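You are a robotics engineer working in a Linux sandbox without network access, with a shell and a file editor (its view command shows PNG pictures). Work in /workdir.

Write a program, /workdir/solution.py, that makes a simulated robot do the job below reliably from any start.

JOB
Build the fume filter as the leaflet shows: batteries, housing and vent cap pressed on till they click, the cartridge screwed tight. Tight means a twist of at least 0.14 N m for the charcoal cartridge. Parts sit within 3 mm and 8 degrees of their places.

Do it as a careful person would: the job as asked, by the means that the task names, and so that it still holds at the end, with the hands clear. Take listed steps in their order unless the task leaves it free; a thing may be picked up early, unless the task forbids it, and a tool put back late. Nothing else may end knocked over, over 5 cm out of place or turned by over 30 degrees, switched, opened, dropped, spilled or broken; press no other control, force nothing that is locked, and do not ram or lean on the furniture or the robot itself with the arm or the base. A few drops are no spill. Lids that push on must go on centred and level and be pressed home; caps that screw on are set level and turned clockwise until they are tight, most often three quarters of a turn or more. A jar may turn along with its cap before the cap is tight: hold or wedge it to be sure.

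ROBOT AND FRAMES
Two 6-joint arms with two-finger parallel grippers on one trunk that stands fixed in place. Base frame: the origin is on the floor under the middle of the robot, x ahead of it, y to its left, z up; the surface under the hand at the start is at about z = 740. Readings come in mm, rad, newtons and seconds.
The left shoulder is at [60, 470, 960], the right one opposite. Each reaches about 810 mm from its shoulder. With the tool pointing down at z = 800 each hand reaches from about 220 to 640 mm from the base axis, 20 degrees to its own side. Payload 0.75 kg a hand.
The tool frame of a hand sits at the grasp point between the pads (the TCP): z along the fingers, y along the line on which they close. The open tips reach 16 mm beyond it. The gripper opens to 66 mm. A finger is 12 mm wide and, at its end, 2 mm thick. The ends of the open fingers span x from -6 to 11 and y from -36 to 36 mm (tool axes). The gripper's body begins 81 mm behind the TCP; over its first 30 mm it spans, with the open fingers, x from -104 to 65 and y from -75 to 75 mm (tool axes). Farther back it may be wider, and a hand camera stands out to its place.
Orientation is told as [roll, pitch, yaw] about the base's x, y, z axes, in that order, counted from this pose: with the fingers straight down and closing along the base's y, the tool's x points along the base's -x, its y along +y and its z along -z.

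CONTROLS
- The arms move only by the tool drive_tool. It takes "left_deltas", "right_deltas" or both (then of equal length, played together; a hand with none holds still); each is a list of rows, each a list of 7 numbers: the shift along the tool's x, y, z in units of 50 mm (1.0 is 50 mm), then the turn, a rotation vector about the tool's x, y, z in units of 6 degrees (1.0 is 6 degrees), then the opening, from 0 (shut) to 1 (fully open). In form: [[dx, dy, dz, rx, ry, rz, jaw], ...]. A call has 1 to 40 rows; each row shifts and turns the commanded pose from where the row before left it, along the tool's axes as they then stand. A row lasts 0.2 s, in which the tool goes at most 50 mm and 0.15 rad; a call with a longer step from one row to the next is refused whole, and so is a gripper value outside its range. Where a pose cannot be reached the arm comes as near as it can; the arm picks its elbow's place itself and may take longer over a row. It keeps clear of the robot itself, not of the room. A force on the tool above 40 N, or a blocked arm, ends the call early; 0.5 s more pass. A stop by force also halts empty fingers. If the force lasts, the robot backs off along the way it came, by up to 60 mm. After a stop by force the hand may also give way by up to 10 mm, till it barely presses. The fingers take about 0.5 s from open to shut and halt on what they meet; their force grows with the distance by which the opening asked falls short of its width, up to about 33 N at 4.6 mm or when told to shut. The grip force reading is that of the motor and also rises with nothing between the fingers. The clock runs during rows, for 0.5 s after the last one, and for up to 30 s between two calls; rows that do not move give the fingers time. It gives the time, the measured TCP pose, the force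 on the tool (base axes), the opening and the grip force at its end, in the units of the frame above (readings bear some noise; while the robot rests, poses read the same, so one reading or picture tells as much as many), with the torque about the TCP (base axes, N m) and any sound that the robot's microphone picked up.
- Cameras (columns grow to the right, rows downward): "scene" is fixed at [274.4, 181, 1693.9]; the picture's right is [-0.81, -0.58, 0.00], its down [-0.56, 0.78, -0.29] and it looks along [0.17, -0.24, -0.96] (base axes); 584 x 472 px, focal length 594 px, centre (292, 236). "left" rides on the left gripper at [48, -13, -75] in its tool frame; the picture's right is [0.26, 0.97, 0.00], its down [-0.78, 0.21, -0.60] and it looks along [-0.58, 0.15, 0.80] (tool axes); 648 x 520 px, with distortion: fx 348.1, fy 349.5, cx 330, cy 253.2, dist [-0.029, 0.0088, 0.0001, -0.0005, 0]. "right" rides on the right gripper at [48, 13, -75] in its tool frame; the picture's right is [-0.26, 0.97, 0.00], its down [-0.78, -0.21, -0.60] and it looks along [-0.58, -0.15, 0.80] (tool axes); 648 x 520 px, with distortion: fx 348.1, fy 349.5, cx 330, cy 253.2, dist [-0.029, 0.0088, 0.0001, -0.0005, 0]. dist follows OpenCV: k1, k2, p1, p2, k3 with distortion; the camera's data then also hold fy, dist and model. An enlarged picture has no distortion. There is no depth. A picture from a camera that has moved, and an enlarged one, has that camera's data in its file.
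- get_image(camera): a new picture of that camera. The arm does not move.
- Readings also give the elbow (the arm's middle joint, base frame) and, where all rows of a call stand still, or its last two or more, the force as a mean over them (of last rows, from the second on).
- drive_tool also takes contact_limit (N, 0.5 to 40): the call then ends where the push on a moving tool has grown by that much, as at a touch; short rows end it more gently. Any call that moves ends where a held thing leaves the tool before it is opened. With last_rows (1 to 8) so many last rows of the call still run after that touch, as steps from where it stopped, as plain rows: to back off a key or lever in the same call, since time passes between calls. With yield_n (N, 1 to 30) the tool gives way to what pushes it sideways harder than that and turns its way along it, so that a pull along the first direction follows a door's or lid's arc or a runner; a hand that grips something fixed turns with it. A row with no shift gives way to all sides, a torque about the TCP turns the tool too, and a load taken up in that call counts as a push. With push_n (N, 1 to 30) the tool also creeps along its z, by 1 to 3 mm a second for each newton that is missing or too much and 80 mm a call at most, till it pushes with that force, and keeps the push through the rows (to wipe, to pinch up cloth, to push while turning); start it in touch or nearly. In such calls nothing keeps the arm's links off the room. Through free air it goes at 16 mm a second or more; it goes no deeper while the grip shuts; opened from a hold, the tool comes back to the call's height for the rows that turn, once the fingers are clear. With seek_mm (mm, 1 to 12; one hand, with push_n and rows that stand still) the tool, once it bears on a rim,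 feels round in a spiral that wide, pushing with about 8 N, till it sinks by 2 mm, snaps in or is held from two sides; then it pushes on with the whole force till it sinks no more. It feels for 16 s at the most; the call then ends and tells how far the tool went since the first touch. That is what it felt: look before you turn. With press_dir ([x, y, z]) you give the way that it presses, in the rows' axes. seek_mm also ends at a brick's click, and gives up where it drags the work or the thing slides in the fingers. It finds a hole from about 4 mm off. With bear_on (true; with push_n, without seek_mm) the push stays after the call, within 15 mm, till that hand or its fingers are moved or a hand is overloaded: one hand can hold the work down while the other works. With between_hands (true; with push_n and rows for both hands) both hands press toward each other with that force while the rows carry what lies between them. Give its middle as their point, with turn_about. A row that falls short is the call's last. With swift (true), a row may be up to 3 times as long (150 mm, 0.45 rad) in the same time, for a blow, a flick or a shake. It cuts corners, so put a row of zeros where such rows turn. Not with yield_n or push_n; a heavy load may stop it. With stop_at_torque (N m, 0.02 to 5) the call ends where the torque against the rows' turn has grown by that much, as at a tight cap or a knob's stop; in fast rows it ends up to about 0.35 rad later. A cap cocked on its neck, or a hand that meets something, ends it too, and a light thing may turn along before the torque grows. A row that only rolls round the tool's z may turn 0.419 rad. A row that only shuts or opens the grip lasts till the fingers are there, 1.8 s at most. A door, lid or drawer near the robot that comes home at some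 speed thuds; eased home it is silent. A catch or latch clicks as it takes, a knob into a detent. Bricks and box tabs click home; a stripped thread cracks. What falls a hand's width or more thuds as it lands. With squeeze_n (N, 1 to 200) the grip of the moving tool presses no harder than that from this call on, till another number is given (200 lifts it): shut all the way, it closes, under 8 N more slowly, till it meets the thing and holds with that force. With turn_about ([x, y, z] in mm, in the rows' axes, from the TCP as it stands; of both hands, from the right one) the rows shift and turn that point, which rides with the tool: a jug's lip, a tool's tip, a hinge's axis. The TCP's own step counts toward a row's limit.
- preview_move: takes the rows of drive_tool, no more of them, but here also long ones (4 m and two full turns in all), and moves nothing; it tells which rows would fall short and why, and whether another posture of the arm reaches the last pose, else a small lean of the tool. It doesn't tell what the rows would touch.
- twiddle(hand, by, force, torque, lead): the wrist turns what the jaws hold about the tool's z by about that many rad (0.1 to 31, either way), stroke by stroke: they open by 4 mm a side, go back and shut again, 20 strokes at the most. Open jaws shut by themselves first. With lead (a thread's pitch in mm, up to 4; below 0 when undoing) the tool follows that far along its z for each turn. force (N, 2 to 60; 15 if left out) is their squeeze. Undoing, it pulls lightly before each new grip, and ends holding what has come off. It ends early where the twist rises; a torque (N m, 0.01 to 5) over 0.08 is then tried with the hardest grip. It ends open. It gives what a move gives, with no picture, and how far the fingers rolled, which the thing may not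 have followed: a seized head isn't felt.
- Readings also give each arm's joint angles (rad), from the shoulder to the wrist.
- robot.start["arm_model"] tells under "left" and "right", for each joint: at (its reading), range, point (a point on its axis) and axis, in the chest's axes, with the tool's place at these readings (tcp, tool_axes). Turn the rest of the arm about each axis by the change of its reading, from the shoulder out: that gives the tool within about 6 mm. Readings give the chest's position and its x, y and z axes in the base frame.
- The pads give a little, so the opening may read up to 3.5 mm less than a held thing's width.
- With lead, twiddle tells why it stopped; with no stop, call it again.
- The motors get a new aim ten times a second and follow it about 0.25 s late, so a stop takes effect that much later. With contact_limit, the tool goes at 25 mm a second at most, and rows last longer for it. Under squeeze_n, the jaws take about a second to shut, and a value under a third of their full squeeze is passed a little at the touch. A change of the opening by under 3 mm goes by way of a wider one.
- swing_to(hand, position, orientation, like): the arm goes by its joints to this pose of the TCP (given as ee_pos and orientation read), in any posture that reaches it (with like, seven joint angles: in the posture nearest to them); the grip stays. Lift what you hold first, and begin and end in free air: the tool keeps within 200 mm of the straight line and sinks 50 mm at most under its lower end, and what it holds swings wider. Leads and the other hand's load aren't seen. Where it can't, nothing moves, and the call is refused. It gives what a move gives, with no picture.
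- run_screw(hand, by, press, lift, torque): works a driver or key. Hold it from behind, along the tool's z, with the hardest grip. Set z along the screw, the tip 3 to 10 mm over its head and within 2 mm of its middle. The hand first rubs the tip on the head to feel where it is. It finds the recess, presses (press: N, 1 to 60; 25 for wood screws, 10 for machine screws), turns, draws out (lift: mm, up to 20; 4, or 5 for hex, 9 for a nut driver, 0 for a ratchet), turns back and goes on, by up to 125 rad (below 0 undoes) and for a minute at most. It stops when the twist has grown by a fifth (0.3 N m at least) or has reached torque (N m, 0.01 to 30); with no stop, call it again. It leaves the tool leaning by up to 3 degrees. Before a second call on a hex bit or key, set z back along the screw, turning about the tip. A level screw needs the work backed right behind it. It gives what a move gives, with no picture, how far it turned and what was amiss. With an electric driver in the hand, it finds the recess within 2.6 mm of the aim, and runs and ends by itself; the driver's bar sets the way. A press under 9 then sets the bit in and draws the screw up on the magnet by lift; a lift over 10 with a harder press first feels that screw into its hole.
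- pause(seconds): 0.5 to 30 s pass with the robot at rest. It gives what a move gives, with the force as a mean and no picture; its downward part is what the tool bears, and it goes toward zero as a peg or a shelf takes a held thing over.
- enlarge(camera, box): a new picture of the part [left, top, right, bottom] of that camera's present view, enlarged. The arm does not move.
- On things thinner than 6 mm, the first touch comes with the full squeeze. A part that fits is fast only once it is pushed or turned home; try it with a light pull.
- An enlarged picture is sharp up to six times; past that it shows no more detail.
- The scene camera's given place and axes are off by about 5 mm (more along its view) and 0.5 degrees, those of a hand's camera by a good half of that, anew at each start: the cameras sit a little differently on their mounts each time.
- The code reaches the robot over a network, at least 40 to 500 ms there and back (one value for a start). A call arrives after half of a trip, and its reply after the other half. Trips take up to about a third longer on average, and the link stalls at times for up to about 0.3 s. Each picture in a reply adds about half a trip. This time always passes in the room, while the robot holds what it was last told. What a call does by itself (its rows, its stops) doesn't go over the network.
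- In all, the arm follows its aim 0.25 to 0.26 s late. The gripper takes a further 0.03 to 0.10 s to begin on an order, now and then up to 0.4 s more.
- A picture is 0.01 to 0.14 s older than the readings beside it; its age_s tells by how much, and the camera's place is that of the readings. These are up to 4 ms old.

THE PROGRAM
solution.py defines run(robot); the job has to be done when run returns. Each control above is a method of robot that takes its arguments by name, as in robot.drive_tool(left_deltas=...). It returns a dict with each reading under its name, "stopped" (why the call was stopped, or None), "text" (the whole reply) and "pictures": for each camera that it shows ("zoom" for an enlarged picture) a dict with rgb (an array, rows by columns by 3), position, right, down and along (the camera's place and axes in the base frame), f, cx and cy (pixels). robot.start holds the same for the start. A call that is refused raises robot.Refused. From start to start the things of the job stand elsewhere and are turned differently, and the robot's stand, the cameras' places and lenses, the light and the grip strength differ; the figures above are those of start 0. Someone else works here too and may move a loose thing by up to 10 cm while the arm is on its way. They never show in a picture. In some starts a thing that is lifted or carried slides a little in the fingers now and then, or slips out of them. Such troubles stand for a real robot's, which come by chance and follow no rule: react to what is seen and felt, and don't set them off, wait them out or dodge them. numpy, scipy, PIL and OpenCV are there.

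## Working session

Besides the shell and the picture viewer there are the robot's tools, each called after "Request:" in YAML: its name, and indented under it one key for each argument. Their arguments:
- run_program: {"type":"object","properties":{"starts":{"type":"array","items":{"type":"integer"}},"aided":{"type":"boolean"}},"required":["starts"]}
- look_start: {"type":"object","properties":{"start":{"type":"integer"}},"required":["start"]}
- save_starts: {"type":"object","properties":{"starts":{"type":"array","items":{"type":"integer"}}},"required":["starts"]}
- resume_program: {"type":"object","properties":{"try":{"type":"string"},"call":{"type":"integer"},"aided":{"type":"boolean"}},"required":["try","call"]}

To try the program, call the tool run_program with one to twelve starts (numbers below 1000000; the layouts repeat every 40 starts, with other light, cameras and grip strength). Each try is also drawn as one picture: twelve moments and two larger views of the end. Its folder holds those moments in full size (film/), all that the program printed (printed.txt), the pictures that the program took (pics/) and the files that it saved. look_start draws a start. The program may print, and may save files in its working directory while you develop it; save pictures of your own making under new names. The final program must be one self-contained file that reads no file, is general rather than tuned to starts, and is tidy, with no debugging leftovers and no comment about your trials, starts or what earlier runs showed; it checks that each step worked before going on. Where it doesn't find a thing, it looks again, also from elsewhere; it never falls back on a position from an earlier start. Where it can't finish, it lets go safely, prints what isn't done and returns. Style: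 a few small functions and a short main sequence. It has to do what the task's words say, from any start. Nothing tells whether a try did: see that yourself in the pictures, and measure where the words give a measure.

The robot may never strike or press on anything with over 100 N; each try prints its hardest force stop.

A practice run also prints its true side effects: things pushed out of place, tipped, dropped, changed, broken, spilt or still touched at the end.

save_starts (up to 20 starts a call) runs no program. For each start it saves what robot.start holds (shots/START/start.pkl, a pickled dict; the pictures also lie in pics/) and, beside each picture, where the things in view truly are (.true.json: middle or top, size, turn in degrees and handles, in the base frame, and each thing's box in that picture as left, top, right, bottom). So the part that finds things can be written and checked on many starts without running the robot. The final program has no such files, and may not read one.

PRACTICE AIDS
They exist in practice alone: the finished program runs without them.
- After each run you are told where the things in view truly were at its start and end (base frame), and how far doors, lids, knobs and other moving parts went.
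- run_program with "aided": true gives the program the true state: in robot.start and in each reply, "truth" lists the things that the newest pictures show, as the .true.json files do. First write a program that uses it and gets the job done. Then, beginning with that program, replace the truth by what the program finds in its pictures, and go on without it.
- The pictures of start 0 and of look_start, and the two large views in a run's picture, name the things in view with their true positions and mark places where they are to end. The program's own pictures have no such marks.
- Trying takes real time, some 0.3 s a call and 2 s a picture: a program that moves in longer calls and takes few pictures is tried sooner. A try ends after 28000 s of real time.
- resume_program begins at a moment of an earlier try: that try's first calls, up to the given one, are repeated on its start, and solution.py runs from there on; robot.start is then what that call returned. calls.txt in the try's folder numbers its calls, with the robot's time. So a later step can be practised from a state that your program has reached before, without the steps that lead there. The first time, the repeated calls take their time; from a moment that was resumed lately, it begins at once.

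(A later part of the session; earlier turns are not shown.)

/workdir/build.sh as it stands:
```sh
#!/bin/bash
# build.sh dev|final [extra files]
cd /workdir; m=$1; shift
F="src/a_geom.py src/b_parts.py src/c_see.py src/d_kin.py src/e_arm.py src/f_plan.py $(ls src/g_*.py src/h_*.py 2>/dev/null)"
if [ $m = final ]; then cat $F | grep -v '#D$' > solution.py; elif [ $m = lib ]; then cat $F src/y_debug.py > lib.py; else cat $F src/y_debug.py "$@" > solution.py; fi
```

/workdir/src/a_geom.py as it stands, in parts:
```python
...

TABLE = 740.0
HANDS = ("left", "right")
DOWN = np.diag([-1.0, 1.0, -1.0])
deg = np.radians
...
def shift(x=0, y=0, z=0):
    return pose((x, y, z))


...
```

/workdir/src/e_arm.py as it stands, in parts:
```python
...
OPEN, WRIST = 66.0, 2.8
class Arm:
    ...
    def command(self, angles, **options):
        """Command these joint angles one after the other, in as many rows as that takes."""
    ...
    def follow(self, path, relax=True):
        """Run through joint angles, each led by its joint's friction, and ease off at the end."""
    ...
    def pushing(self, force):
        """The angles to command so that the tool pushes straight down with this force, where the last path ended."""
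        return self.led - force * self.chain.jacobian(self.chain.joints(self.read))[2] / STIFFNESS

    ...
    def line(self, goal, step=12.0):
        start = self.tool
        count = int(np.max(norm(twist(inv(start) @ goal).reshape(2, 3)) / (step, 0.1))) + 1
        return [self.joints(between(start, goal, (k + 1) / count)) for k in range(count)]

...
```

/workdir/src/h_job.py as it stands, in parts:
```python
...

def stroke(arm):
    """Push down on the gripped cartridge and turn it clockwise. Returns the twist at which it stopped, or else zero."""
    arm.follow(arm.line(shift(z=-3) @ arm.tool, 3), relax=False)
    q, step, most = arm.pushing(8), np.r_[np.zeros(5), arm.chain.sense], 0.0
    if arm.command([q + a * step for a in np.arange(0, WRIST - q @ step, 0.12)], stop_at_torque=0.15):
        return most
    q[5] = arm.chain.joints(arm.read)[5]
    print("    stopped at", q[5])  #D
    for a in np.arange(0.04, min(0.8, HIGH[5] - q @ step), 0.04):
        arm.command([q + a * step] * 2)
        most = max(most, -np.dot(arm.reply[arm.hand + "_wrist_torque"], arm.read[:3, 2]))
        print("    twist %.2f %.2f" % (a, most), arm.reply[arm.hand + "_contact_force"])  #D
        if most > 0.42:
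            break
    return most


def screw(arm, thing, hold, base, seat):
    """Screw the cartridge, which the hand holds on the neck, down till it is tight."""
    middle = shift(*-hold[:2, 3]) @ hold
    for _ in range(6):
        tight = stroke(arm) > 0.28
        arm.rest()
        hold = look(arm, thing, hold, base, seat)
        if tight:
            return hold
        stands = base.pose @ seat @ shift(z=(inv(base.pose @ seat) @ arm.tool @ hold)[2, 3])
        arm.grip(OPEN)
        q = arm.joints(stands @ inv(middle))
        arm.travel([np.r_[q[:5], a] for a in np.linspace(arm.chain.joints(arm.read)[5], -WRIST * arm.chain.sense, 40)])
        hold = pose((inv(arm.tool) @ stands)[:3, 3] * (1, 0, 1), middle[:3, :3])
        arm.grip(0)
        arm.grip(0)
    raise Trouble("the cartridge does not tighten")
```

View /workdir/tmp/a.png

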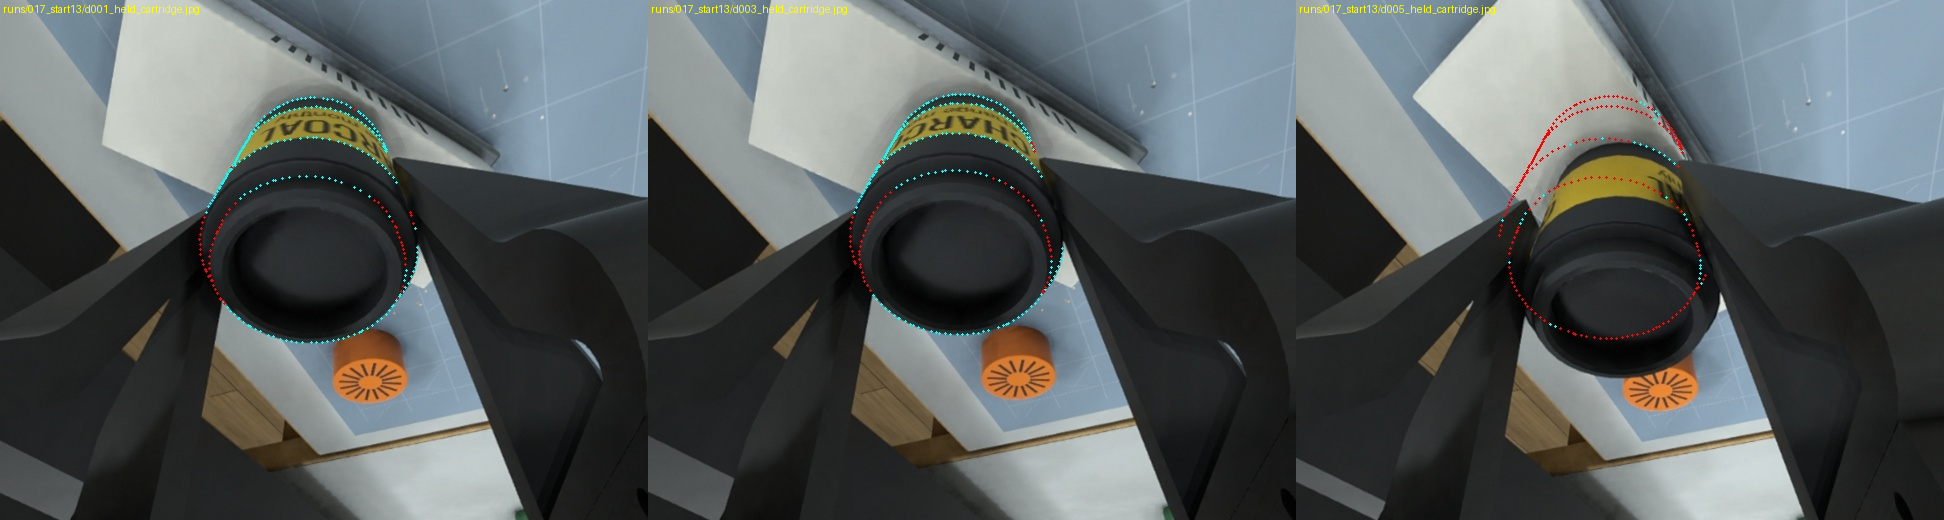

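```bash
cd /workdir && head -14 runs/014_start13/printed.txt | cut -c1-200; grep -h heard runs/*/printed.txt | sed 's/.*heard/heard/' | sort | uniq -c | sort -rn | head
```

```text
TRUTH [('chassis', [329.0, -5.0, 750.0], 130.0, 0, [740.0, 761.0]), ('cartridge', [329.0, -5.0, 815.0], -156.0, 0, [786.0, 843.0])]
0 True -0.058 -0.05 [326.4, 0.2, 819.1] [-1.2, -2.8, 3.9] [0.45, 0.3, 0.09] 48.4
      >> 355.6 right ['heard: pop']
1 True 0.09 0.1 [326.3, 0.3, 819.1] [-3.2, -3.9, 1.3] [0.22, 0.16, 0.01] 48.4
2 True 0.237 0.25 [326.4, 0.6, 818.9] [1.0, 0.6, 5.4] [0.26, 0.35, 0.1] 48.4
TRUTH [('chassis', [329.0, -5.0, 750.0], 130.0, 0, [740.0, 761.0]), ('cartridge', [328.0, -4.0, 815.0], 178.0, 0, [786.0, 843.0])]
3 True 0.387 0.4 [326.3, 0.6, 819.0] [-0.6, -0.5, 1.2] [0.19, 0.07, 0.06] 48.4
4 True 0.539 0.55 [326.3, 0.7, 819.1] [-4.2, -7.3, 0.6] [0.33, -0.03, 0.01] 48.4
5 True 0.684 0.7 [326.3, 0.7, 819.1] [0.7, 0.5, 1.0] [0.26, 0.15, 0.03] 48.4
TRUTH [('chassis', [329.0, -5.0, 750.0], 130.0, 0, [740.0, 761.0]), ('cartridge', [328.0, -4.0, 815.0], 153.0, 0, [786.0, 843.0])]
6 True 0.839 0.85 [326.3, 0.5, 819.3] [0.3, -0.6, 2.3] [0.24, 0.15, 0.03] 48.4
7 True 0.988 1.0 [326.4, 0.5, 819.3] [-0.7, 0.4, 2.7] [0.09, 0.08, 0.03] 48.4
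8 True 1.137 1.15 [326.5, 0.4, 819.4] [0.2, 0.9, 2.5] [0.1, 0.08, 0.03] 48.4
TRUTH [('chassis', [329.0, -5.0, 750.0], 130.0, 0, [740.0, 761.0]), ('cartridge', [329.0, -4.0, 815.0], 127.0, 1, [786.0, 844.0])]
      9 heard: snap']
      8 heard: snap
      2 heard: pop']
```

```bash
cd /workdir && python3 - <<'EOF'
p='src/h_job.py'; s=open(p).read()
i=s.index('def stroke'); j=s.index('def screw')
s=s[:i]+'''def stroke(arm):
    """Push down on the gripped cartridge and turn it clockwise as far as the wrist goes. Returns whether it is tight."""
    arm.follow(arm.line(shift(z=-3) @ arm.tool, 3), relax=False)
    q, clockwise, twists = arm.pushing(10), np.r_[np.zeros(5), arm.chain.sense], [0.0]
    while q @ clockwise < WRIST and twists[-1] < 2 * TIGHT and sum(t > 1.8 * TIGHT for t in twists) < 10:
        step = 0.05 if twists[-1] > TIGHT else 0.25
        arm.command([q + step * share * clockwise for share in (0.5, 1, 1)])
        q += step * clockwise
        twists.append(-np.dot(arm.reply[arm.hand + "_wrist_torque"], arm.read[:3, 2]))
    print("    twists", " ".join("%.2f" % t for t in twists), arm.reply[arm.hand + "_contact_force"], arm.width)  #D
    return max(twists) > 2 * TIGHT


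'''+s[j:]
s=s.replace("twists[-1] < 2 * TIGHT and sum(t > 1.8 * TIGHT for t in twists) < 10","twists[-1] < 3 * TIGHT and sum(t > 2 * TIGHT for t in twists) < 10")
s=s.replace("tight = stroke(arm) > 0.28","tight = stroke(arm)")
open(p,'w').write(s)
p='src/a_geom.py'; s=open(p).read()
s=s.replace("TABLE = 740.0\n","TABLE = 740.0\nTIGHT = 0.14  # N m\n")
open(p,'w').write(s)
EOF
./build.sh dev exp7.py
```

```text
(no output)
```

Request:
resume_program:
  try: "011_start13"
  call: 198
  aided: true

```text
start 13: the program ran to its end; ended at 519 s after 153 calls; force stops 0; side effects: none; picture: runs/018_start13/film.png
truly, at the start (base frame, mm): filter chassis middle [330.0, -1.0, 750.0], turned 129.0 degrees; filter fan middle [458.0, 105.0, 750.0], turned 88.0 degrees; dust filter middle [297.0, 144.0, 750.0], turned -94.0 degrees; battery pack middle [453.0, -65.0, 751.0], turned -62.0 degrees; battery pack middle [556.0, -146.0, 751.0], turned -134.0 degrees; filter housing middle [565.0, -17.0, 760.0], turned 97.0 degrees; charcoal cartridge middle [443.0, -139.0, 768.0], turned 168.0 degrees; vent cap middle [299.0, -158.0, 752.0], turned 63.0 degrees; locating cone middle [338.0, 287.0, 748.0], turned 90.0 degrees; pouring gate middle [430.0, 303.0, 749.0], turned -70.0 degrees; locating cone middle [350.0, 341.0, 748.0], turned 90.0 degrees; locating cone middle [338.0, 395.0, 748.0], turned 90.0 degrees; printed tram middle [438.0, 375.0, 751.0], turned -98.0 degrees; parting bed middle [533.0, 355.0, 751.0], turned -87.0 degrees
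truly, at the end (base frame, mm): filter chassis middle [330.0, -1.0, 750.0], turned 128.0 degrees; dust filter middle [331.0, -1.0, 843.0], turned -97.0 degrees; filter housing middle [330.0, -1.0, 771.0], turned 128.0 degrees; charcoal cartridge middle [330.0, -1.0, 812.0], turned -165.0 degrees; vent cap middle [330.0, -1.0, 846.0], turned 83.0 degrees; locating cone middle [338.0, 395.0, 748.0], turned 90.0 degrees; locating cone middle [350.0, 341.0, 748.0], turned 90.0 degrees; locating cone middle [338.0, 287.0, 748.0], turned 90.0 degrees; printed tram middle [438.0, 375.0, 751.0], turned -98.0 degrees; pouring gate middle [430.0, 303.0, 749.0], turned -70.0 degrees; parting bed middle [533.0, 355.0, 751.0], turned -87.0 degrees; scrap tray middle [496.0, -605.0, 753.0], turned 0.0 degrees
1 0.4 | 0.0 0.2 0.1] width 48.5
  #30      held vent cap 1.00 change [0.1 0.0 -0.1 | 0.1 -0.1 5.1] width 48.3
  #31      sight chassis 0.88 moved [1.4 7.0 0.0 | 0.0 0.0 0.0] slack [0.0 -0.0 -2.8 | -0.9 1.2 -2.1]
    look vent cap [2.2 -3.1 42.7 | 0.4 0.8 5.4] [-1.6, -1.6, -1.0]
  #32      held vent cap 0.99 change [-0.0 0.0 0.0 | 0.0 0.0 0.0] width 48.3
  #33      sight chassis 0.93 moved [0.2 0.3 0.0 | 0.0 0.0 0.0] slack [0.0 0.0 -2.8 | -1.0 1.2 -2.3]
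    look vent cap [-1.3 0.1 11.4 | 0.1 0.4 -0.3] [-4.2, -4.7, -2.4]
    line_up [-1.3 0.1 11.4 | 0.1 0.4 -0.3]
  #34      held vent cap 0.99 change [-0.0 0.0 0.0 | 0.0 0.0 0.0] width 48.3
  #35      sight chassis 0.98 moved [-0.2 -0.0 0.0 | 0.0 0.0 0.0] slack [-0.0 0.0 -3.1 | -0.9 1.2 -2.2]
    look vent cap [0.8 0.3 11.8 | 0.1 -0.2 0.2] [2.4, 3.0, 0.5]
    line_up [0.8 0.3 11.8 | 0.1 -0.2 0.2]
  #36      held vent cap 0.99 change [0.0 0.0 -0.0 | 0.0 -0.0 0.0] width 48.3
  #37      sight chassis 0.92 moved [-0.1 0.0 0.0 | 0.0 0.0 0.0] slack [0.0 0.0 -2.9 | -1.0 1.2 -2.3]
    look vent cap [-1.3 -0.2 10.6 | -0.0 0.2 0.2] [-2.5, -4.4, -0.6]
    line_up [-1.3 -0.2 10.6 | -0.0 0.2 0.2]
  #38      held vent cap 1.00 change [-0.0 0.0 0.0 | 0.0 0.0 0.0] width 48.3
  #39      sight chassis 0.97 moved [0.3 0.1 0.0 | 0.0 0.0 0.0] slack [0.0 -0.0 -3.0 | -1.0 1.2 -2.2]
    look vent cap [0.4 -0.1 11.2 | 0.0 -0.1 -0.1] [-2.2, -4.0, -1.2]
    line_up [0.4 -0.1 11.2 | 0.0 -0.1 -0.1]
    DOWN vent cap [1.0 -0.4 0.4 | -0.2 -0.3 -0.2] [2.0, 0.9, 9.7] 
  #40      held vent cap 0.99 change [-0.2 0.0 0.1 | -0.0 0.5 0.1] width 48.3
  #41      sight chassis 0.96 moved [-0.2 -0.1 0.0 | 0.0 0.0 0.0] slack [0.0 0.0 -3.0 | -1.0 1.1 -2.3]
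    look vent cap [0.8 -0.2 0.4 | -0.2 0.1 -0.2] [2.0, 0.9, 9.7]
      >> 507.7 right ['heard: snap']
    force 3 [0.3 0.3 -0.6 | -0.2 0.2 0.0] [-1.9, -6.0, 7.0] heard: snap
TRUTH [('chassis', [330.0, -1.0, 750.0], 128.0, 0, [740.0, 761.0]), ('dust filter', [331.0, -1.0, 843.0], -97.0, 0, [833.0, 853.0]), ('housing', [330.0, -1.0, 771.0], 128.0, 0, [751.0, 791.0]), ('cartridge', [330.0, -1.0, 812.0], -165.0, 0, [783.0, 840.0]), ('vent cap', [330.0, -1.0, 846.0], 83.0, 0, [833.0, 858.0])]
TRUTH [('chassis', [330.0, -1.0, 750.0], 128.0, 0, [740.0, 761.0]), ('dust filter', [331.0, -1.0, 843.0], -97.0, 0, [833.0, 853.0]), ('housing', [330.0, -1.0, 771.0], 128.0, 0, [751.0, 791.0]), ('cartridge', [330.0, -1.0, 812.0], -165.0, 0, [783.0, 840.0]), ('vent cap', [330.0, -1.0, 846.0], 83.0, 0, [833.0, 858.0])]
```

```bash
cd /workdir && cat runs/018_start13/printed.txt | cut -c1-420
```

```text
      >> 293.9 right ['heard: pop']
    twists 0.00 0.01 0.05 0.03 0.06 0.07 0.03 0.06 0.02 0.00 -0.00 0.06 0.10 [-0.4, 1.1, 10.4] 48.5
  #1      held cartridge 0.74 change [0.5 -0.0 0.1 | -0.1 -0.9 -0.1] width 48.5
  #2      sight chassis 0.77 moved [-0.2 -1.1 0.0 | 0.0 0.0 0.0] slack [-0.0 -0.0 -4.2 | -1.2 0.8 -2.5]
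    look cartridge [0.1 0.1 4.4 | 0.1 -0.5 -171.2] [-3.7, -7.7, -2.3]
    twists 0.00 0.06 0.00 0.03 0.03 0.06 0.02 0.05 0.01 0.07 0.07 0.09 0.06 0.05 0.05 0.05 0.06 0.09 0.11 0.07 0.05 0.03 0.03 0.02 [2.0, 2.9, 12.4] 48.7
  #3      held cartridge 0.78 change [0.1 0.0 -0.4 | -0.1 -0.7 -0.0] width 48.7
  #4      sight chassis 0.73 moved [0.1 -0.1 0.0 | 0.0 0.0 0.0] slack [0.0 0.0 -2.8 | -1.1 0.9 -2.5]
    look cartridge [-0.0 0.1 1.5 | 0.3 -0.3 -170.7] [-2.1, -5.2, -0.6]
    twists 0.00 0.04 0.11 0.07 0.11 0.03 0.06 0.05 0.03 0.05 0.06 0.04 0.07 0.06 0.15 0.21 0.25 0.21 0.24 0.29 0.31 0.31 0.55 [-2.1, -2.6, 14.8] 48.3
  #5      held cartridge 0.70 change [0.2 -0.1 0.4 | -0.1 -0.0 -0.6] width 48.0
  #6      sight chassis 0.57 moved [1.0 0.7 0.0 | 0.0 0.0 0.0] slack [0.0 0.0 -2.5 | -1.3 1.2 -2.3]
    look cartridge [-0.0 0.1 -0.3 | 0.2 0.3 -62.3] [-3.3, -5.3, 0.7]
TRUTH [('chassis', [330.0, -1.0, 750.0], 128.0, 0, [740.0, 761.0]), ('dust filter', [297.0, 144.0, 750.0], -94.0, 0, [740.0, 760.0]), ('housing', [331.0, -1.0, 771.0], 128.0, 0, [751.0, 791.0]), ('cartridge', [331.0, -1.0, 812.0], -165.0, 0, [783.0, 840.0]), ('vent cap', [299.0, -158.0, 752.0], 63.0, 0, [740.0, 765.0])]
CHECKPOINT dust_filter 280
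PLAN dust filter 0.2L8/34(2.0,1.2) True 280
  #7      sight dust filter 0.90 moved [-1.6 7.1 0.0 | 0.0 0.0 0.1] slack [0.0 -0.0 2.7 | -1.5 -1.4 -0.5]
  #8      sight dust filter 0.89 moved [-0.4 -0.2 0.0 | 0.0 0.0 0.0] slack [0.0 0.0 2.6 | -1.5 -1.5 -0.5]
    pick dust filter 16 [1.8 -1.4 0.4 | -0.0 -0.3 -0.1]
  #9      sight dust filter 0.89 moved [-0.0 0.3 0.0 | 0.0 0.0 -0.0] slack [0.0 0.0 2.3 | -1.5 -1.6 -0.5]
    pick dust filter 16 [0.5 -0.9 0.2 | 0.0 0.0 -0.2]
  #10      sight dust filter 0.85 moved [0.3 -0.1 0.0 | 0.0 0.0 -0.0] slack [-0.0 0.0 2.2 | -1.5 -1.5 -0.5]
    pick dust filter 0 [-1.0 -0.6 -1.2 | 0.0 0.3 -0.1]
    gripped 32.6 33.1
  #11      held dust filter 0.89 change [-0.9 0.2 -0.3 | -0.0 0.0 0.0] width 32.6
  #12      held dust filter 0.87 change [-0.1 0.0 0.1 | -0.0 0.1 0.2] width 32.6
  #13      sight chassis 0.81 moved [-3.6 -6.1 0.0 | 0.0 0.0 0.0] slack [0.0 -0.0 0.4 | -2.5 -1.3 -0.5]
    look dust filter [-6.5 -4.9 30.6 | -0.6 -0.0 0.4] [-3.0, 4.5, -1.9]
  #14      held dust filter 0.87 change [-0.0 0.0 0.0 | -0.0 0.1 0.2] width 32.6
  #15      sight chassis 0.78 moved [0.9 -0.2 0.0 | 0.0 0.0 0.0] slack [0.0 0.0 0.0 | -2.0 -1.2 -0.6]
    look dust filter [1.1 -0.4 11.9 | 0.2 0.5 0.3] [-0.4, 0.2, -0.2]
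    line_up [1.1 -0.4 11.9 | 0.2 0.5 0.3]
  #16      held dust filter 0.86 change [-0.0 -0.0 0.0 | -0.0 0.0 0.6] width 32.6
  #17      sight chassis 0.75 moved [0.5 0.0 0.0 | 0.0 0.0 0.0] slack [0.0 0.0 -0.2 | -1.8 -1.2 -0.5]
    look dust filter [-0.5 0.2 7.7 | 0.3 0.5 0.9] [2.0, -1.4, -1.8]
    line_up [-0.5 0.2 7.7 | 0.3 0.5 0.9]
    DOWN dust filter [0.6 0.1 3.2 | -0.1 -0.1 -0.1] [-1.4, 1.5, 5.0] 
  #18      held dust filter 0.78 change [-0.1 -0.0 0.1 | -0.0 0.1 0.2] width 32.6
  #19      sight chassis 0.73 moved [-0.2 -0.5 0.0 | 0.0 0.0 0.0] slack [0.0 0.0 -0.0 | -1.6 -1.2 -0.3]
    look dust filter [0.2 -0.4 3.4 | -0.0 0.2 0.3] [-1.4, 1.5, 5.0]
    MISSED
  #20      held dust filter 0.88 change [0.1 0.0 -0.1 | -0.0 -0.1 0.2] width 32.6
  #21      sight chassis 0.77 moved [-0.1 0.6 0.0 | 0.0 0.0 0.0] slack [0.0 0.0 0.1 | -1.9 -1.1 -0.5]
    look dust filter [-3.1 0.9 32.4 | -0.2 0.0 -0.1] [6.6, -8.6, 1.0]
  #22      held dust filter 0.86 change [0.0 0.0 -0.0 | -0.0 -0.0 0.4] width 32.6
  #23      sight chassis 0.73 moved [-0.1 0.1 0.0 | 0.0 0.0 0.0] slack [0.0 -0.0 -0.1 | -1.7 -1.2 -0.4]
    look dust filter [0.3 0.5 10.8 | 0.2 0.1 0.4] [-3.9, 5.4, -2.2]
    line_up [0.3 0.5 10.8 | 0.2 0.1 0.4]
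    DOWN dust filter [0.4 -0.0 2.1 | 0.0 -0.0 0.4] [1.2, -1.2, 2.1] 
  #24      held dust filter 0.67 change [-0.0 -0.0 0.0 | -0.0 0.0 -0.1] width 32.6
  #25      sight chassis 0.71 moved [0.2 -0.3 0.0 | 0.0 0.0 0.0] slack [0.0 0.0 -1.8 | -1.5 -1.2 -0.2]
    look dust filter [0.5 -0.2 0.5 | 0.1 0.1 0.6] [1.2, -1.2, 2.1]
TRUTH [('chassis', [330.0, -1.0, 750.0], 128.0, 0, [740.0, 761.0]), ('dust filter', [331.0, -1.0, 843.0], -97.0, 0, [833.0, 853.0]), ('housing', [330.0, -1.0, 771.0], 128.0, 0, [751.0, 791.0]), ('cartridge', [330.0, -1.0, 812.0], -165.0, 0, [783.0, 840.0]), ('vent cap', [299.0, -158.0, 752.0], 63.0, 0, [740.0, 765.0])]
CHECKPOINT vent_cap 317
PLAN vent cap 0.2R8/50(2.1,1.2) True 317
  #26      sight vent cap 1.00 moved [-0.2 4.4 0.0 | 0.0 0.0 1.3] slack [0.0 0.0 -1.0 | -0.9 1.0 -2.3]
  #27      sight vent cap 1.00 moved [-0.1 -0.1 0.0 | 0.0 0.0 0.0] slack [0.0 0.0 -1.4 | -0.8 1.0 -2.3]
    pick vent cap 23 [0.3 0.5 0.6 | -0.1 -0.2 -0.1]
  #28      sight vent cap 0.99 moved [0.1 0.2 0.0 | 0.0 0.0 -0.0] slack [0.0 0.0 -1.4 | -0.8 0.8 -2.3]
    pick vent cap 0 [-1.2 0.4 -0.3 | 0.0 -0.0 0.1]
    gripped 48.5 33.4
  #29      held vent cap 1.00 change [-0.3 0.1 0.4 | 0.0 0.2 0.1] width 48.5
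  #30      held vent cap 1.00 change [0.1 0.0 -0.1 | 0.1 -0.1 5.1] width 48.3
  #31      sight chassis 0.88 moved [1.4 7.0 0.0 | 0.0 0.0 0.0] slack [0.0 -0.0 -2.8 | -0.9 1.2 -2.1]
    look vent cap [2.2 -3.1 42.7 | 0.4 0.8 5.4] [-1.6, -1.6, -1.0]
  #32      held vent cap 0.99 change [-0.0 0.0 0.0 | 0.0 0.0 0.0] width 48.3
  #33      sight chassis 0.93 moved [0.2 0.3 0.0 | 0.0 0.0 0.0] slack [0.0 0.0 -2.8 | -1.0 1.2 -2.3]
    look vent cap [-1.3 0.1 11.4 | 0.1 0.4 -0.3] [-4.2, -4.7, -2.4]
    line_up [-1.3 0.1 11.4 | 0.1 0.4 -0.3]
  #34      held vent cap 0.99 change [-0.0 0.0 0.0 | 0.0 0.0 0.0] width 48.3
  #35      sight chassis 0.98 moved [-0.2 -0.0 0.0 | 0.0 0.0 0.0] slack [-0.0 0.0 -3.1 | -0.9 1.2 -2.2]
    look vent cap [0.8 0.3 11.8 | 0.1 -0.2 0.2] [2.4, 3.0, 0.5]
    line_up [0.8 0.3 11.8 | 0.1 -0.2 0.2]
  #36      held vent cap 0.99 change [0.0 0.0 -0.0 | 0.0 -0.0 0.0] width 48.3
  #37      sight chassis 0.92 moved [-0.1 0.0 0.0 | 0.0 0.0 0.0] slack [0.0 0.0 -2.9 | -1.0 1.2 -2.3]
    look vent cap [-1.3 -0.2 10.6 | -0.0 0.2 0.2] [-2.5, -4.4, -0.6]
    line_up [-1.3 -0.2 10.6 | -0.0 0.2 0.2]
  #38      held vent cap 1.00 change [-0.0 0.0 0.0 | 0.0 0.0 0.0] width 48.3
  #39      sight chassis 0.97 moved [0.3 0.1 0.0 | 0.0 0.0 0.0] slack [0.0 -0.0 -3.0 | -1.0 1.2 -2.2]
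    look vent cap [0.4 -0.1 11.2 | 0.0 -0.1 -0.1] [-2.2, -4.0, -1.2]
    line_up [0.4 -0.1 11.2 | 0.0 -0.1 -0.1]
    DOWN vent cap [1.0 -0.4 0.4 | -0.2 -0.3 -0.2] [2.0, 0.9, 9.7] 
  #40      held vent cap 0.99 change [-0.2 0.0 0.1 | -0.0 0.5 0.1] width 48.3
  #41      sight chassis 0.96 moved [-0.2 -0.1 0.0 | 0.0 0.0 0.0] slack [0.0 0.0 -3.0 | -1.0 1.1 -2.3]
    look vent cap [0.8 -0.2 0.4 | -0.2 0.1 -0.2] [2.0, 0.9, 9.7]
      >> 507.7 right ['heard: snap']
    force 3 [0.3 0.3 -0.6 | -0.2 0.2 0.0] [-1.9, -6.0, 7.0] heard: snap
TRUTH [('chassis', [330.0, -1.0, 750.0], 128.0, 0, [740.0, 761.0]), ('dust filter', [331.0, -1.0, 843.0], -97.0, 0, [833.0, 853.0]), ('housing', [330.0, -1.0, 771.0], 128.0, 0, [751.0, 791.0]), ('cartridge', [330.0, -1.0, 812.0], -165.0, 0, [783.0, 840.0]), ('vent cap', [330.0, -1.0, 846.0], 83.0, 0, [833.0, 858.0])]
TRUTH [('chassis', [330.0, -1.0, 750.0], 128.0, 0, [740.0, 761.0]), ('dust filter', [331.0, -1.0, 843.0], -97.0, 0, [833.0, 853.0]), ('housing', [330.0, -1.0, 771.0], 128.0, 0, [751.0, 791.0]), ('cartridge', [330.0, -1.0, 812.0], -165.0, 0, [783.0, 840.0]), ('vent cap', [330.0, -1.0, 846.0], 83.0, 0, [833.0, 858.0])]
```

```bash
cd /workdir && sed -n 198,216p runs/018_start13/calls.txt; cat > solution.py <<'EOF'
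def run(robot):
    def tell():
        print([(t['name'],t['centre'],t['tilt'],t['foot_top_z']) for t in robot.get_image(camera='right')['truth'] if t['name'].split()[0] in ('filter','battery','charcoal')])
    tell()
    for k in range(5):
        r=robot.drive_tool(right_deltas=[[0,0,-0.1,0,0,0,0]]*2+[[0,0,0,0,0,0,0]]*2)
        print(r['right_ee_pos'],r['right_contact_force'],[l for l in r['text'].splitlines() if 'heard' in l],r['stopped'])
    tell()
EOF
```

```text
198 286.6 s get_image
199 287.9 s drive_tool
200 289.1 s drive_tool
201 290.3 s drive_tool
202 291.5 s drive_tool
203 292.7 s drive_tool
204 293.9 s drive_tool
205 295.2 s drive_tool
206 296.4 s drive_tool
207 297.6 s drive_tool
208 298.8 s drive_tool
209 300.0 s drive_tool
210 301.2 s drive_tool
211 302.5 s drive_tool
212 303.9 s drive_tool
213 304.0 s get_image
214 305.9 s drive_tool
215 314.5 s drive_tool
216 323.1 s drive_tool
```

Request:
resume_program:
  try: "018_start13"
  call: 212
  aided: true

```text
start 13: the program ran to its end; ended at 311 s after 7 calls; force stops 0; side effects: fume can is still touched; picture: runs/019_start13/film.png
truly, at the start (base frame, mm): filter chassis middle [330.0, -1.0, 750.0], turned 129.0 degrees; filter fan middle [458.0, 105.0, 750.0], turned 88.0 degrees; dust filter middle [297.0, 144.0, 750.0], turned -94.0 degrees; battery pack middle [453.0, -65.0, 751.0], turned -62.0 degrees; battery pack middle [556.0, -146.0, 751.0], turned -134.0 degrees; filter housing middle [565.0, -17.0, 760.0], turned 97.0 degrees; charcoal cartridge middle [443.0, -139.0, 768.0], turned 168.0 degrees; vent cap middle [299.0, -158.0, 752.0], turned 63.0 degrees; locating cone middle [338.0, 287.0, 748.0], turned 90.0 degrees; pouring gate middle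 [430.0, 303.0, 749.0], turned -70.0 degrees; locating cone middle [350.0, 341.0, 748.0], turned 90.0 degrees; locating cone middle [338.0, 395.0, 748.0], turned 90.0 degrees; printed tram middle [438.0, 375.0, 751.0], turned -98.0 degrees; parting bed middle [533.0, 355.0, 751.0], turned -87.0 degrees
truly, at the end (base frame, mm): filter chassis middle [330.0, -1.0, 750.0], turned 128.0 degrees; dust filter middle [297.0, 144.0, 750.0], turned -94.0 degrees; battery pack middle [302.0, 34.0, 763.0], turned -52.0 degrees; filter housing middle [328.0, -5.0, 806.0], turned 129.0 degrees; charcoal cartridge middle [327.0, -6.0, 851.0], turned 23.0 degrees; vent cap middle [299.0, -158.0, 752.0], turned 63.0 degrees; locating cone middle [338.0, 395.0, 748.0], turned 90.0 degrees; locating cone middle [350.0, 341.0, 748.0], turned 90.0 degrees; locating cone middle [338.0, 287.0, 748.0], turned 90.0 degrees; printed tram middle [438.0, 375.0, 751.0], turned -98.0 degrees; pouring gate middle [430.0, 303.0, 749.0], turned -70.0 degrees; parting bed middle [533.0, 355.0, 751.0], turned -87.0 degrees; short mould wall middle [319.0, 755.0, 773.0], turned -90.0 degrees; filter leaflet middle [752.0, -44.0, 873.0], turned -92.0 degrees; short mould wall middle [365.0, 755.0, 773.0], turned -90.0 degrees; long mould wall middle [411.0, 755.0, 773.0], turned -90.0 degrees
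[('filter chassis', [330.0, -1.0, 750.0], 0, [740.0, 761.0]), ('filter housing', [330.0, -2.0, 773.0], 0, [753.0, 793.0]), ('charcoal cartridge', [330.0, -2.0, 818.0], 0, [790.0, 847.0]), ('filter leaflet', [752.0, -44.0, 873.0], 0, [740.0, 1005.0])]
[328.3, 3.0, 833.9] [6.4, 10.1, -3.3] [] None
[327.1, 1.4, 834.6] [1.9, 3.3, -7.6] [] None
[326.1, 0.0, 844.6] [1.4, 0.9, -5.5] [] None
[325.6, -0.5, 855.0] [1.0, 0.8, -5.9] [] None
[325.9, -0.7, 864.4] [1.2, -0.2, -7.0] [] None
[('filter chassis', [330.0, -1.0, 750.0], 0, [740.0, 761.0]), ('battery pack', [302.0, 34.0, 763.0], 1, [751.0, 774.0]), ('filter housing', [328.0, -5.0, 805.0], 2, [783.0, 828.0]), ('charcoal cartridge', [327.0, -6.0, 851.0], 2, [821.0, 881.0]), ('filter leaflet', [752.0, -44.0, 873.0], 0, [740.0, 1005.0])]
```

Request:
resume_program:
  try: "012_start13"
  call: 217
  aided: true

```text
start 13: the program ran to its end; ended at 312 s after 7 calls; force stops 0; side effects: fume can is still touched; picture: runs/020_start13/film.png
truly, at the start (base frame, mm): filter chassis middle [330.0, -1.0, 750.0], turned 129.0 degrees; filter fan middle [458.0, 105.0, 750.0], turned 88.0 degrees; dust filter middle [297.0, 144.0, 750.0], turned -94.0 degrees; battery pack middle [453.0, -65.0, 751.0], turned -62.0 degrees; battery pack middle [556.0, -146.0, 751.0], turned -134.0 degrees; filter housing middle [565.0, -17.0, 760.0], turned 97.0 degrees; charcoal cartridge middle [443.0, -139.0, 768.0], turned 168.0 degrees; vent cap middle [299.0, -158.0, 752.0], turned 63.0 degrees; locating cone middle [338.0, 287.0, 748.0], turned 90.0 degrees; pouring gate middle [430.0, 303.0, 749.0], turned -70.0 degrees; locating cone middle [350.0, 341.0, 748.0], turned 90.0 degrees; locating cone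 middle [338.0, 395.0, 748.0], turned 90.0 degrees; printed tram middle [438.0, 375.0, 751.0], turned -98.0 degrees; parting bed middle [533.0, 355.0, 751.0], turned -87.0 degrees
truly, at the end (base frame, mm): filter chassis middle [328.0, -4.0, 750.0], turned 130.0 degrees; dust filter middle [297.0, 144.0, 750.0], turned -94.0 degrees; filter housing middle [326.0, -7.0, 788.0], turned 132.0 degrees; charcoal cartridge middle [324.0, -11.0, 833.0], turned 21.0 degrees; vent cap middle [299.0, -158.0, 752.0], turned 63.0 degrees; locating cone middle [338.0, 395.0, 748.0], turned 90.0 degrees; locating cone middle [350.0, 341.0, 748.0], turned 90.0 degrees; locating cone middle [338.0, 287.0, 748.0], turned 90.0 degrees; printed tram middle [438.0, 375.0, 751.0], turned -98.0 degrees; pouring gate middle [430.0, 303.0, 749.0], turned -70.0 degrees; parting bed middle [533.0, 355.0, 751.0], turned -87.0 degrees; short mould wall middle [319.0, 755.0, 773.0], turned -90.0 degrees; short mould wall middle [365.0, 755.0, 773.0], turned -90.0 degrees; filter leaflet middle [752.0, -44.0, 873.0], turned -92.0 degrees; long mould wall middle [411.0, 755.0, 773.0], turned -90.0 degrees; slotted block middle [388.0, 755.0, 749.0], turned -90.0 degrees
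[('filter chassis', [330.0, -1.0, 750.0], 0, [740.0, 761.0]), ('filter housing', [330.0, -1.0, 771.0], 0, [751.0, 791.0]), ('charcoal cartridge', [330.0, -1.0, 816.0], 0, [788.0, 845.0]), ('filter leaflet', [752.0, -44.0, 873.0], 0, [740.0, 1005.0])]
[328.5, 3.8, 830.1] [1.3, 1.7, 1.8] ['heard: pop'] None
[325.9, 0.3, 831.2] [-0.2, -0.5, -2.6] [] None
[324.7, -2.0, 833.4] [2.3, 3.4, -5.7] [] None
[323.1, -4.5, 836.5] [-0.1, 1.5, -8.1] [] None
[322.9, -5.1, 846.3] [0.5, 0.6, -6.4] [] None
[('filter chassis', [328.0, -4.0, 750.0], 0, [740.0, 761.0]), ('filter housing', [326.0, -7.0, 788.0], 5, [763.0, 813.0]), ('charcoal cartridge', [324.0, -11.0, 833.0], 5, [801.0, 864.0]), ('filter leaflet', [752.0, -44.0, 873.0], 0, [740.0, 1005.0])]
```

```bash
cd /workdir; grep -n -A22 "PLAN housing" runs/011_start13/printed.txt | tail -14 | cut -c1-170; grep -B12 -A3 "force" runs/011_start13/printed.txt | tail -22 | cut -c1-170; sed -n 160,176p runs/011_start13/calls.txt
```

```text
161-  #77      sight chassis 0.63 moved [2.6 -6.4 0.0 | 0.0 0.0 0.0] slack [0.0 0.0 1.2 | -0.7 -0.5 -0.7]
162-    look housing [-3.9 42.9 47.5 | -0.3 1.2 -0.0] [1.1, -2.3, -3.8]
163-  #78      held housing 0.93 change [-0.0 0.0 0.0 | 0.0 0.0 -0.0] width 55.2
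164-  #79      sight chassis 0.51 moved [-0.6 -0.0 0.0 | 0.0 0.0 0.0] slack [0.0 0.0 1.2 | -0.7 -0.5 -0.9]
165-    look housing [-0.3 49.0 31.8 | -0.1 0.1 -0.1] [-0.1, 0.1, -0.6]
166-  #80      held housing 0.96 change [0.1 0.0 -0.1 | 0.0 -0.0 -0.0] width 55.2
167-  #81      sight chassis 0.70 moved [-0.2 -1.5 0.0 | 0.0 0.0 0.0] slack [0.0 0.0 1.0 | -0.8 -0.7 -0.5]
168-    look housing [0.4 -48.9 31.0 | 0.4 -0.3 -0.0] [-2.4, 5.6, -1.9]
169-    line_up [0.6 0.2 16.2 | -0.1 -0.3 -0.1]
170-    DOWN housing [0.7 0.6 1.2 | 0.1 -0.1 -0.3] [-3.8, 6.5, 6.1] 
171-    force 3 [1.0 1.1 1.1 | 0.2 -0.1 0.1] [-2.4, 5.4, 7.5] 
172-      >> 245.6 left ['heard: snap']
173-    force 6 [0.9 1.1 0.2 | 0.2 -0.1 0.1] [-0.9, 1.4, 9.4] heard: snap
174-TRUTH [('chassis', [330.0, -1.0, 750.0], 128.0, 0, [740.0, 761.0]), ('fan', [330.0, -2.0, 761.0], 38.0, 0, [751.0, 771.0]), ('dust filter', [297.0, 144.0, 750.0], -94
TRUTH [('chassis', [330.0, -1.0, 750.0], 128.0, 0, [740.0, 761.0]), ('fan', [330.0, -2.0, 761.0], 38.0, 0, [751.0, 771.0]), ('dust filter', [297.0, 144.0, 750.0], -94.0, 
PLAN housing 4.8R32/32(0.9,1.2) False 123
  #67      sight housing 0.92 moved [-4.0 -3.9 0.0 | 0.0 0.0 -0.0] slack [0.0 0.0 -3.9 | 0.4 2.0 -2.9]
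--
  #75      held housing 0.96 change [-0.1 0.1 0.0 | 0.1 0.0 0.2] width 55.2
  #76      held housing 0.91 change [-0.1 -0.0 0.0 | 0.0 0.0 0.0] width 55.2
  #77      sight chassis 0.63 moved [2.6 -6.4 0.0 | 0.0 0.0 0.0] slack [0.0 0.0 1.2 | -0.7 -0.5 -0.7]
    look housing [-3.9 42.9 47.5 | -0.3 1.2 -0.0] [1.1, -2.3, -3.8]
  #78      held housing 0.93 change [-0.0 0.0 0.0 | 0.0 0.0 -0.0] width 55.2
  #79      sight chassis 0.51 moved [-0.6 -0.0 0.0 | 0.0 0.0 0.0] slack [0.0 0.0 1.2 | -0.7 -0.5 -0.9]
    look housing [-0.3 49.0 31.8 | -0.1 0.1 -0.1] [-0.1, 0.1, -0.6]
  #80      held housing 0.96 change [0.1 0.0 -0.1 | 0.0 -0.0 -0.0] width 55.2
  #81      sight chassis 0.70 moved [-0.2 -1.5 0.0 | 0.0 0.0 0.0] slack [0.0 0.0 1.0 | -0.8 -0.7 -0.5]
    look housing [0.4 -48.9 31.0 | 0.4 -0.3 -0.0] [-2.4, 5.6, -1.9]
    line_up [0.6 0.2 16.2 | -0.1 -0.3 -0.1]
    DOWN housing [0.7 0.6 1.2 | 0.1 -0.1 -0.3] [-3.8, 6.5, 6.1] 
    force 3 [1.0 1.1 1.1 | 0.2 -0.1 0.1] [-2.4, 5.4, 7.5] 
      >> 245.6 left ['heard: snap']
    force 6 [0.9 1.1 0.2 | 0.2 -0.1 0.1] [-0.9, 1.4, 9.4] heard: snap
TRUTH [('chassis', [330.0, -1.0, 750.0], 128.0, 0, [740.0, 761.0]), ('fan', [330.0, -2.0, 761.0], 38.0, 0, [751.0, 771.0]), ('dust filter', [297.0, 144.0, 750.0], -94.0, 
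PLAN cartridge 1.0R0/50(1.4,1.0) True 174
  #82      sight cartridge 0.67 moved [1.0 3.6 0.0 | 0.0 0.0 -0.5] slack [0.0 -0.0 -1.7 | -0.7 1.0 -2.8]
160 231.4 s drive_tool
161 231.5 s get_image
162 233.6 s drive_tool
163 233.7 s get_image
164 236.9 s drive_tool
165 237.1 s get_image
166 239.5 s drive_tool
167 241.1 s drive_tool
168 243.5 s drive_tool
169 244.6 s drive_tool
170 245.6 s drive_tool
171 247.0 s drive_tool
172 248.4 s drive_tool
173 250.4 s drive_tool
174 250.5 s get_image
175 252.1 s drive_tool
176 256.9 s drive_tool
```

```bash
cd /workdir && cat > solution.py <<'EOF'
import numpy as np
def run(robot):
    s=robot.start; hand='left' if s['clock']<260 else 'right'
    def tell():
        print([(t['name'],t['centre'],t['tilt'],t['foot_top_z']) for t in robot.get_image(camera=hand)['truth'] if t['name'].split()[0] in ('filter','battery','charcoal') and 'leaf' not in t['name']])
    tell()
    for k in range(14):
        r=robot.drive_tool(**{hand+'_deltas':[[0,0,-0.05 if hand=='left' else 0.015,0,0,0,0]]*2+[[0,0,0,0,0,0,0]]*2})
        print(r[hand+'_ee_pos'],r[hand+'_contact_force'],r[hand+'_wrist_torque'],[l for l in r['text'].splitlines() if 'heard' in l],r['stopped'])
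        if k%4==3: tell()
        if r['stopped']: break
    tell()
EOF
```

```text
(no output)
```

Request:
resume_program:
  try: "011_start13"
  call: 170
  aided: true

```text
start 13: the program ran to its end; ended at 266 s after 19 calls; force stops 0; side effects: fume shell is still touched; picture: runs/021_start13/film.png
truly, at the start (base frame, mm): filter chassis middle [330.0, -1.0, 750.0], turned 129.0 degrees; filter fan middle [458.0, 105.0, 750.0], turned 88.0 degrees; dust filter middle [297.0, 144.0, 750.0], turned -94.0 degrees; battery pack middle [453.0, -65.0, 751.0], turned -62.0 degrees; battery pack middle [556.0, -146.0, 751.0], turned -134.0 degrees; filter housing middle [565.0, -17.0, 760.0], turned 97.0 degrees; charcoal cartridge middle [443.0, -139.0, 768.0], turned 168.0 degrees; vent cap middle [299.0, -158.0, 752.0], turned 63.0 degrees; locating cone middle [338.0, 287.0, 748.0], turned 90.0 degrees; pouring gate middle [430.0, 303.0, 749.0], turned -70.0 degrees; locating cone middle [350.0, 341.0, 748.0], turned 90.0 degrees; locating cone middle [338.0, 395.0, 748.0], turned 90.0 degrees; printed tram middle [438.0, 375.0, 751.0], turned -98.0 degrees; parting bed middle [533.0, 355.0, 751.0], turned -87.0 degrees
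truly, at the end (base frame, mm): filter chassis middle [311.0, 30.0, 752.0], turned 128.0 degrees; dust filter middle [297.0, 144.0, 750.0], turned -94.0 degrees; filter housing middle [311.0, 29.0, 773.0], turned 129.0 degrees; charcoal cartridge middle [443.0, -139.0, 768.0], turned 168.0 degrees; vent cap middle [299.0, -158.0, 752.0], turned 63.0 degrees; locating cone middle [338.0, 287.0, 748.0], turned 90.0 degrees; pouring gate middle [430.0, 303.0, 749.0], turned -70.0 degrees; locating cone middle [350.0, 341.0, 748.0], turned 90.0 degrees; locating cone middle [338.0, 395.0, 748.0], turned 90.0 degrees; printed tram middle [438.0, 375.0, 751.0], turned -98.0 degrees; parting bed middle [533.0, 355.0, 751.0], turned -87.0 degrees; scrap tray middle [496.0, -605.0, 753.0], turned 0.0 degrees; filter leaflet middle [752.0, -44.0, 873.0], turned -92.0 degrees
, ('charcoal cartridge', [443.0, -139.0, 768.0], 0, [740.0, 797.0])]
[335.7, 5.6, 776.5] [2.2, -2.7, 5.7] [-0.21, -0.03, -0.04] [] None
[335.6, 5.7, 776.5] [8.2, -13.3, 1.9] [-0.25, -0.2, 0.0] [] None
[334.5, 7.2, 776.6] [9.0, -14.0, -1.9] [-0.17, -0.02, 0.02] [] None
[333.0, 10.6, 776.8] [8.1, -14.0, -4.7] [-0.13, 0.0, -0.01] [] None
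[('filter chassis', [328.0, 4.0, 750.0], 0, [740.0, 761.0]), ('filter fan', [328.0, 3.0, 761.0], 0, [751.0, 771.0]), ('battery pack', [300.0, 39.0, 763.0], 1, [751.0, 774.0]), ('battery pack', [356.0, -32.0, 763.0], 1, [751.0, 774.0]), ('filter housing', [328.0, 4.0, 771.0], 0, [751.0, 791.0]), ('charcoal cartridge', [443.0, -139.0, 768.0], 0, [740.0, 797.0])]
[330.7, 14.1, 776.7] [7.8, -13.0, -5.6] [-0.21, -0.01, 0.01] [] None
[328.7, 17.1, 776.7] [8.4, -12.2, -7.9] [-0.4, -0.13, 0.05] [] None
[326.9, 19.9, 776.8] [7.4, -10.9, -11.0] [-0.46, -0.2, 0.02] [] None
[324.8, 22.3, 777.1] [6.2, -10.7, -13.5] [-0.36, -0.19, 0.04] [] None
[('filter chassis', [320.0, 16.0, 751.0], 0, [740.0, 762.0]), ('filter fan', [320.0, 16.0, 761.0], 0, [751.0, 771.0]), ('battery pack', [291.0, 52.0, 763.0], 1, [751.0, 775.0]), ('battery pack', [348.0, -19.0, 763.0], 1, [751.0, 774.0]), ('filter housing', [320.0, 16.0, 771.0], 0, [751.0, 792.0]), ('charcoal cartridge', [443.0, -139.0, 768.0], 0, [740.0, 797.0])]
[322.8, 25.7, 778.0] [7.7, -11.2, -14.6] [-0.21, -0.14, -0.01] [] None
[321.1, 27.7, 778.5] [7.3, -13.2, -15.7] [-0.24, -0.16, 0.02] [] None
[320.1, 29.3, 779.2] [9.2, -14.3, -17.7] [-0.31, -0.16, 0.01] [] None
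[319.3, 30.4, 779.6] [10.0, -15.8, -19.2] [-0.36, -0.22, -0.02] [] None
[('filter chassis', [314.0, 25.0, 753.0], 2, [740.0, 767.0]), ('filter fan', [314.0, 25.0, 764.0], 2, [753.0, 774.0]), ('battery pack', [286.0, 60.0, 767.0], 2, [755.0, 779.0]), ('battery pack', [342.0, -10.0, 764.0], 3, [752.0, 776.0]), ('filter housing', [314.0, 25.0, 774.0], 2, [751.0, 796.0]), ('charcoal cartridge', [443.0, -139.0, 768.0], 0, [740.0, 797.0])]
[317.6, 32.6, 779.3] [12.1, -18.0, -21.2] [-0.38, -0.23, -0.04] [] None
[316.3, 34.9, 778.7] [13.2, -21.8, -22.4] [-0.39, -0.24, -0.03] [] None
[('filter chassis', [311.0, 30.0, 752.0], 1, [740.0, 765.0]), ('filter fan', [311.0, 29.0, 763.0], 1, [752.0, 773.0]), ('battery pack', [283.0, 65.0, 765.0], 2, [754.0, 777.0]), ('battery pack', [339.0, -6.0, 764.0], 2, [752.0, 775.0]), ('filter housing', [311.0, 29.0, 773.0], 1, [751.0, 795.0]), ('charcoal cartridge', [443.0, -139.0, 768.0], 0, [740.0, 797.0])]
```

Request:
resume_program:
  try: "018_start13"
  call: 211
  aided: true

```text
start 13: the program ran to its end; ended at 323 s after 19 calls; force stops 0; side effects: fume can is still touched; picture: runs/022_start13/film.png
truly, at the start (base frame, mm): filter chassis middle [330.0, -1.0, 750.0], turned 129.0 degrees; filter fan middle [458.0, 105.0, 750.0], turned 88.0 degrees; dust filter middle [297.0, 144.0, 750.0], turned -94.0 degrees; battery pack middle [453.0, -65.0, 751.0], turned -62.0 degrees; battery pack middle [556.0, -146.0, 751.0], turned -134.0 degrees; filter housing middle [565.0, -17.0, 760.0], turned 97.0 degrees; charcoal cartridge middle [443.0, -139.0, 768.0], turned 168.0 degrees; vent cap middle [299.0, -158.0, 752.0], turned 63.0 degrees; locating cone middle [338.0, 287.0, 748.0], turned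 90.0 degrees; pouring gate middle [430.0, 303.0, 749.0], turned -70.0 degrees; locating cone middle [350.0, 341.0, 748.0], turned 90.0 degrees; locating cone middle [338.0, 395.0, 748.0], turned 90.0 degrees; printed tram middle [438.0, 375.0, 751.0], turned -98.0 degrees; parting bed middle [533.0, 355.0, 751.0], turned -87.0 degrees
truly, at the end (base frame, mm): filter chassis middle [330.0, -1.0, 750.0], turned 128.0 degrees; dust filter middle [297.0, 144.0, 750.0], turned -94.0 degrees; filter housing middle [331.0, -1.0, 771.0], turned 128.0 degrees; charcoal cartridge middle [331.0, -1.0, 816.0], turned 22.0 degrees; vent cap middle [299.0, -158.0, 752.0], turned 63.0 degrees; locating cone middle [338.0, 395.0, 748.0], turned 90.0 degrees; locating cone middle [350.0, 341.0, 748.0], turned 90.0 degrees; locating cone middle [338.0, 287.0, 748.0], turned 90.0 degrees; printed tram middle [438.0, 375.0, 751.0], turned -98.0 degrees; pouring gate middle [430.0, 303.0, 749.0], turned -70.0 degrees; parting bed middle [533.0, 355.0, 751.0], turned -87.0 degrees; short mould wall middle [319.0, 755.0, 773.0], turned -90.0 degrees; filter leaflet middle [752.0, -44.0, 873.0], turned -92.0 degrees; short mould wall middle [365.0, 755.0, 773.0], turned -90.0 degrees; long mould wall middle [411.0, 755.0, 773.0], turned -90.0 degrees; slotted block middle [388.0, 755.0, 749.0], turned -90.0 degrees
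[('filter chassis', [330.0, -1.0, 750.0], 0, [740.0, 761.0]), ('filter housing', [330.0, -2.0, 771.0], 0, [751.0, 791.0]), ('charcoal cartridge', [330.0, -2.0, 816.0], 0, [788.0, 845.0])]
[328.7, 3.9, 830.0] [1.4, 3.4, 14.4] [-0.08, -0.33, 0.03] [] None
[328.7, 3.9, 830.0] [-2.6, -4.5, 15.0] [0.03, -0.34, 0.05] [] None
[328.7, 3.9, 830.0] [-2.2, -4.5, 15.5] [-0.1, -0.28, 0.05] [] None
[328.8, 4.0, 829.9] [-0.6, -2.5, 17.6] [-0.17, -0.22, 0.01] [] None
[('filter chassis', [330.0, -1.0, 750.0], 0, [740.0, 761.0]), ('filter housing', [330.0, -2.0, 771.0], 0, [751.0, 791.0]), ('charcoal cartridge', [330.0, -2.0, 816.0], 0, [788.0, 845.0])]
[328.8, 4.0, 829.9] [1.6, 4.0, 22.3] [-0.45, 0.02, 0.05] [] None
[328.9, 4.1, 829.9] [1.0, 2.5, 23.5] [-0.44, 0.04, 0.05] [] None
[329.0, 4.3, 829.8] [1.3, 2.1, 25.7] [-0.38, 0.25, 0.07] [] None
[329.0, 4.3, 829.8] [1.0, 1.5, 26.0] [-0.41, 0.31, 0.08] [] None
[('filter chassis', [330.0, -1.0, 750.0], 0, [740.0, 761.0]), ('filter housing', [330.0, -2.0, 771.0], 0, [751.0, 791.0]), ('charcoal cartridge', [331.0, -1.0, 816.0], 0, [788.0, 845.0])]
[329.0, 4.5, 829.8] [-0.2, -1.4, 28.5] [-0.39, 0.36, 0.02] [] None
[329.1, 4.7, 829.8] [-2.2, -2.0, 29.8] [-0.33, 0.36, 0.05] [] None
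[329.2, 5.0, 829.3] [0.3, 0.0, 30.9] [-0.34, 0.31, 0.04] [] None
[329.1, 5.1, 828.9] [-0.5, -1.4, 31.0] [-0.31, 0.37, 0.08] [] None
[('filter chassis', [330.0, -1.0, 750.0], 0, [740.0, 761.0]), ('filter housing', [331.0, -1.0, 771.0], 0, [751.0, 791.0]), ('charcoal cartridge', [331.0, -1.0, 816.0], 0, [788.0, 845.0])]
[329.2, 5.2, 828.7] [-2.6, -5.4, 30.4] [-0.37, 0.37, 0.07] [] None
[329.2, 5.4, 828.5] [-3.5, -7.1, 30.6] [-0.37, 0.36, 0.04] [] None
[('filter chassis', [330.0, -1.0, 750.0], 0, [740.0, 761.0]), ('filter housing', [331.0, -1.0, 771.0], 0, [751.0, 791.0]), ('charcoal cartridge', [331.0, -1.0, 816.0], 0, [788.0, 845.0])]
```

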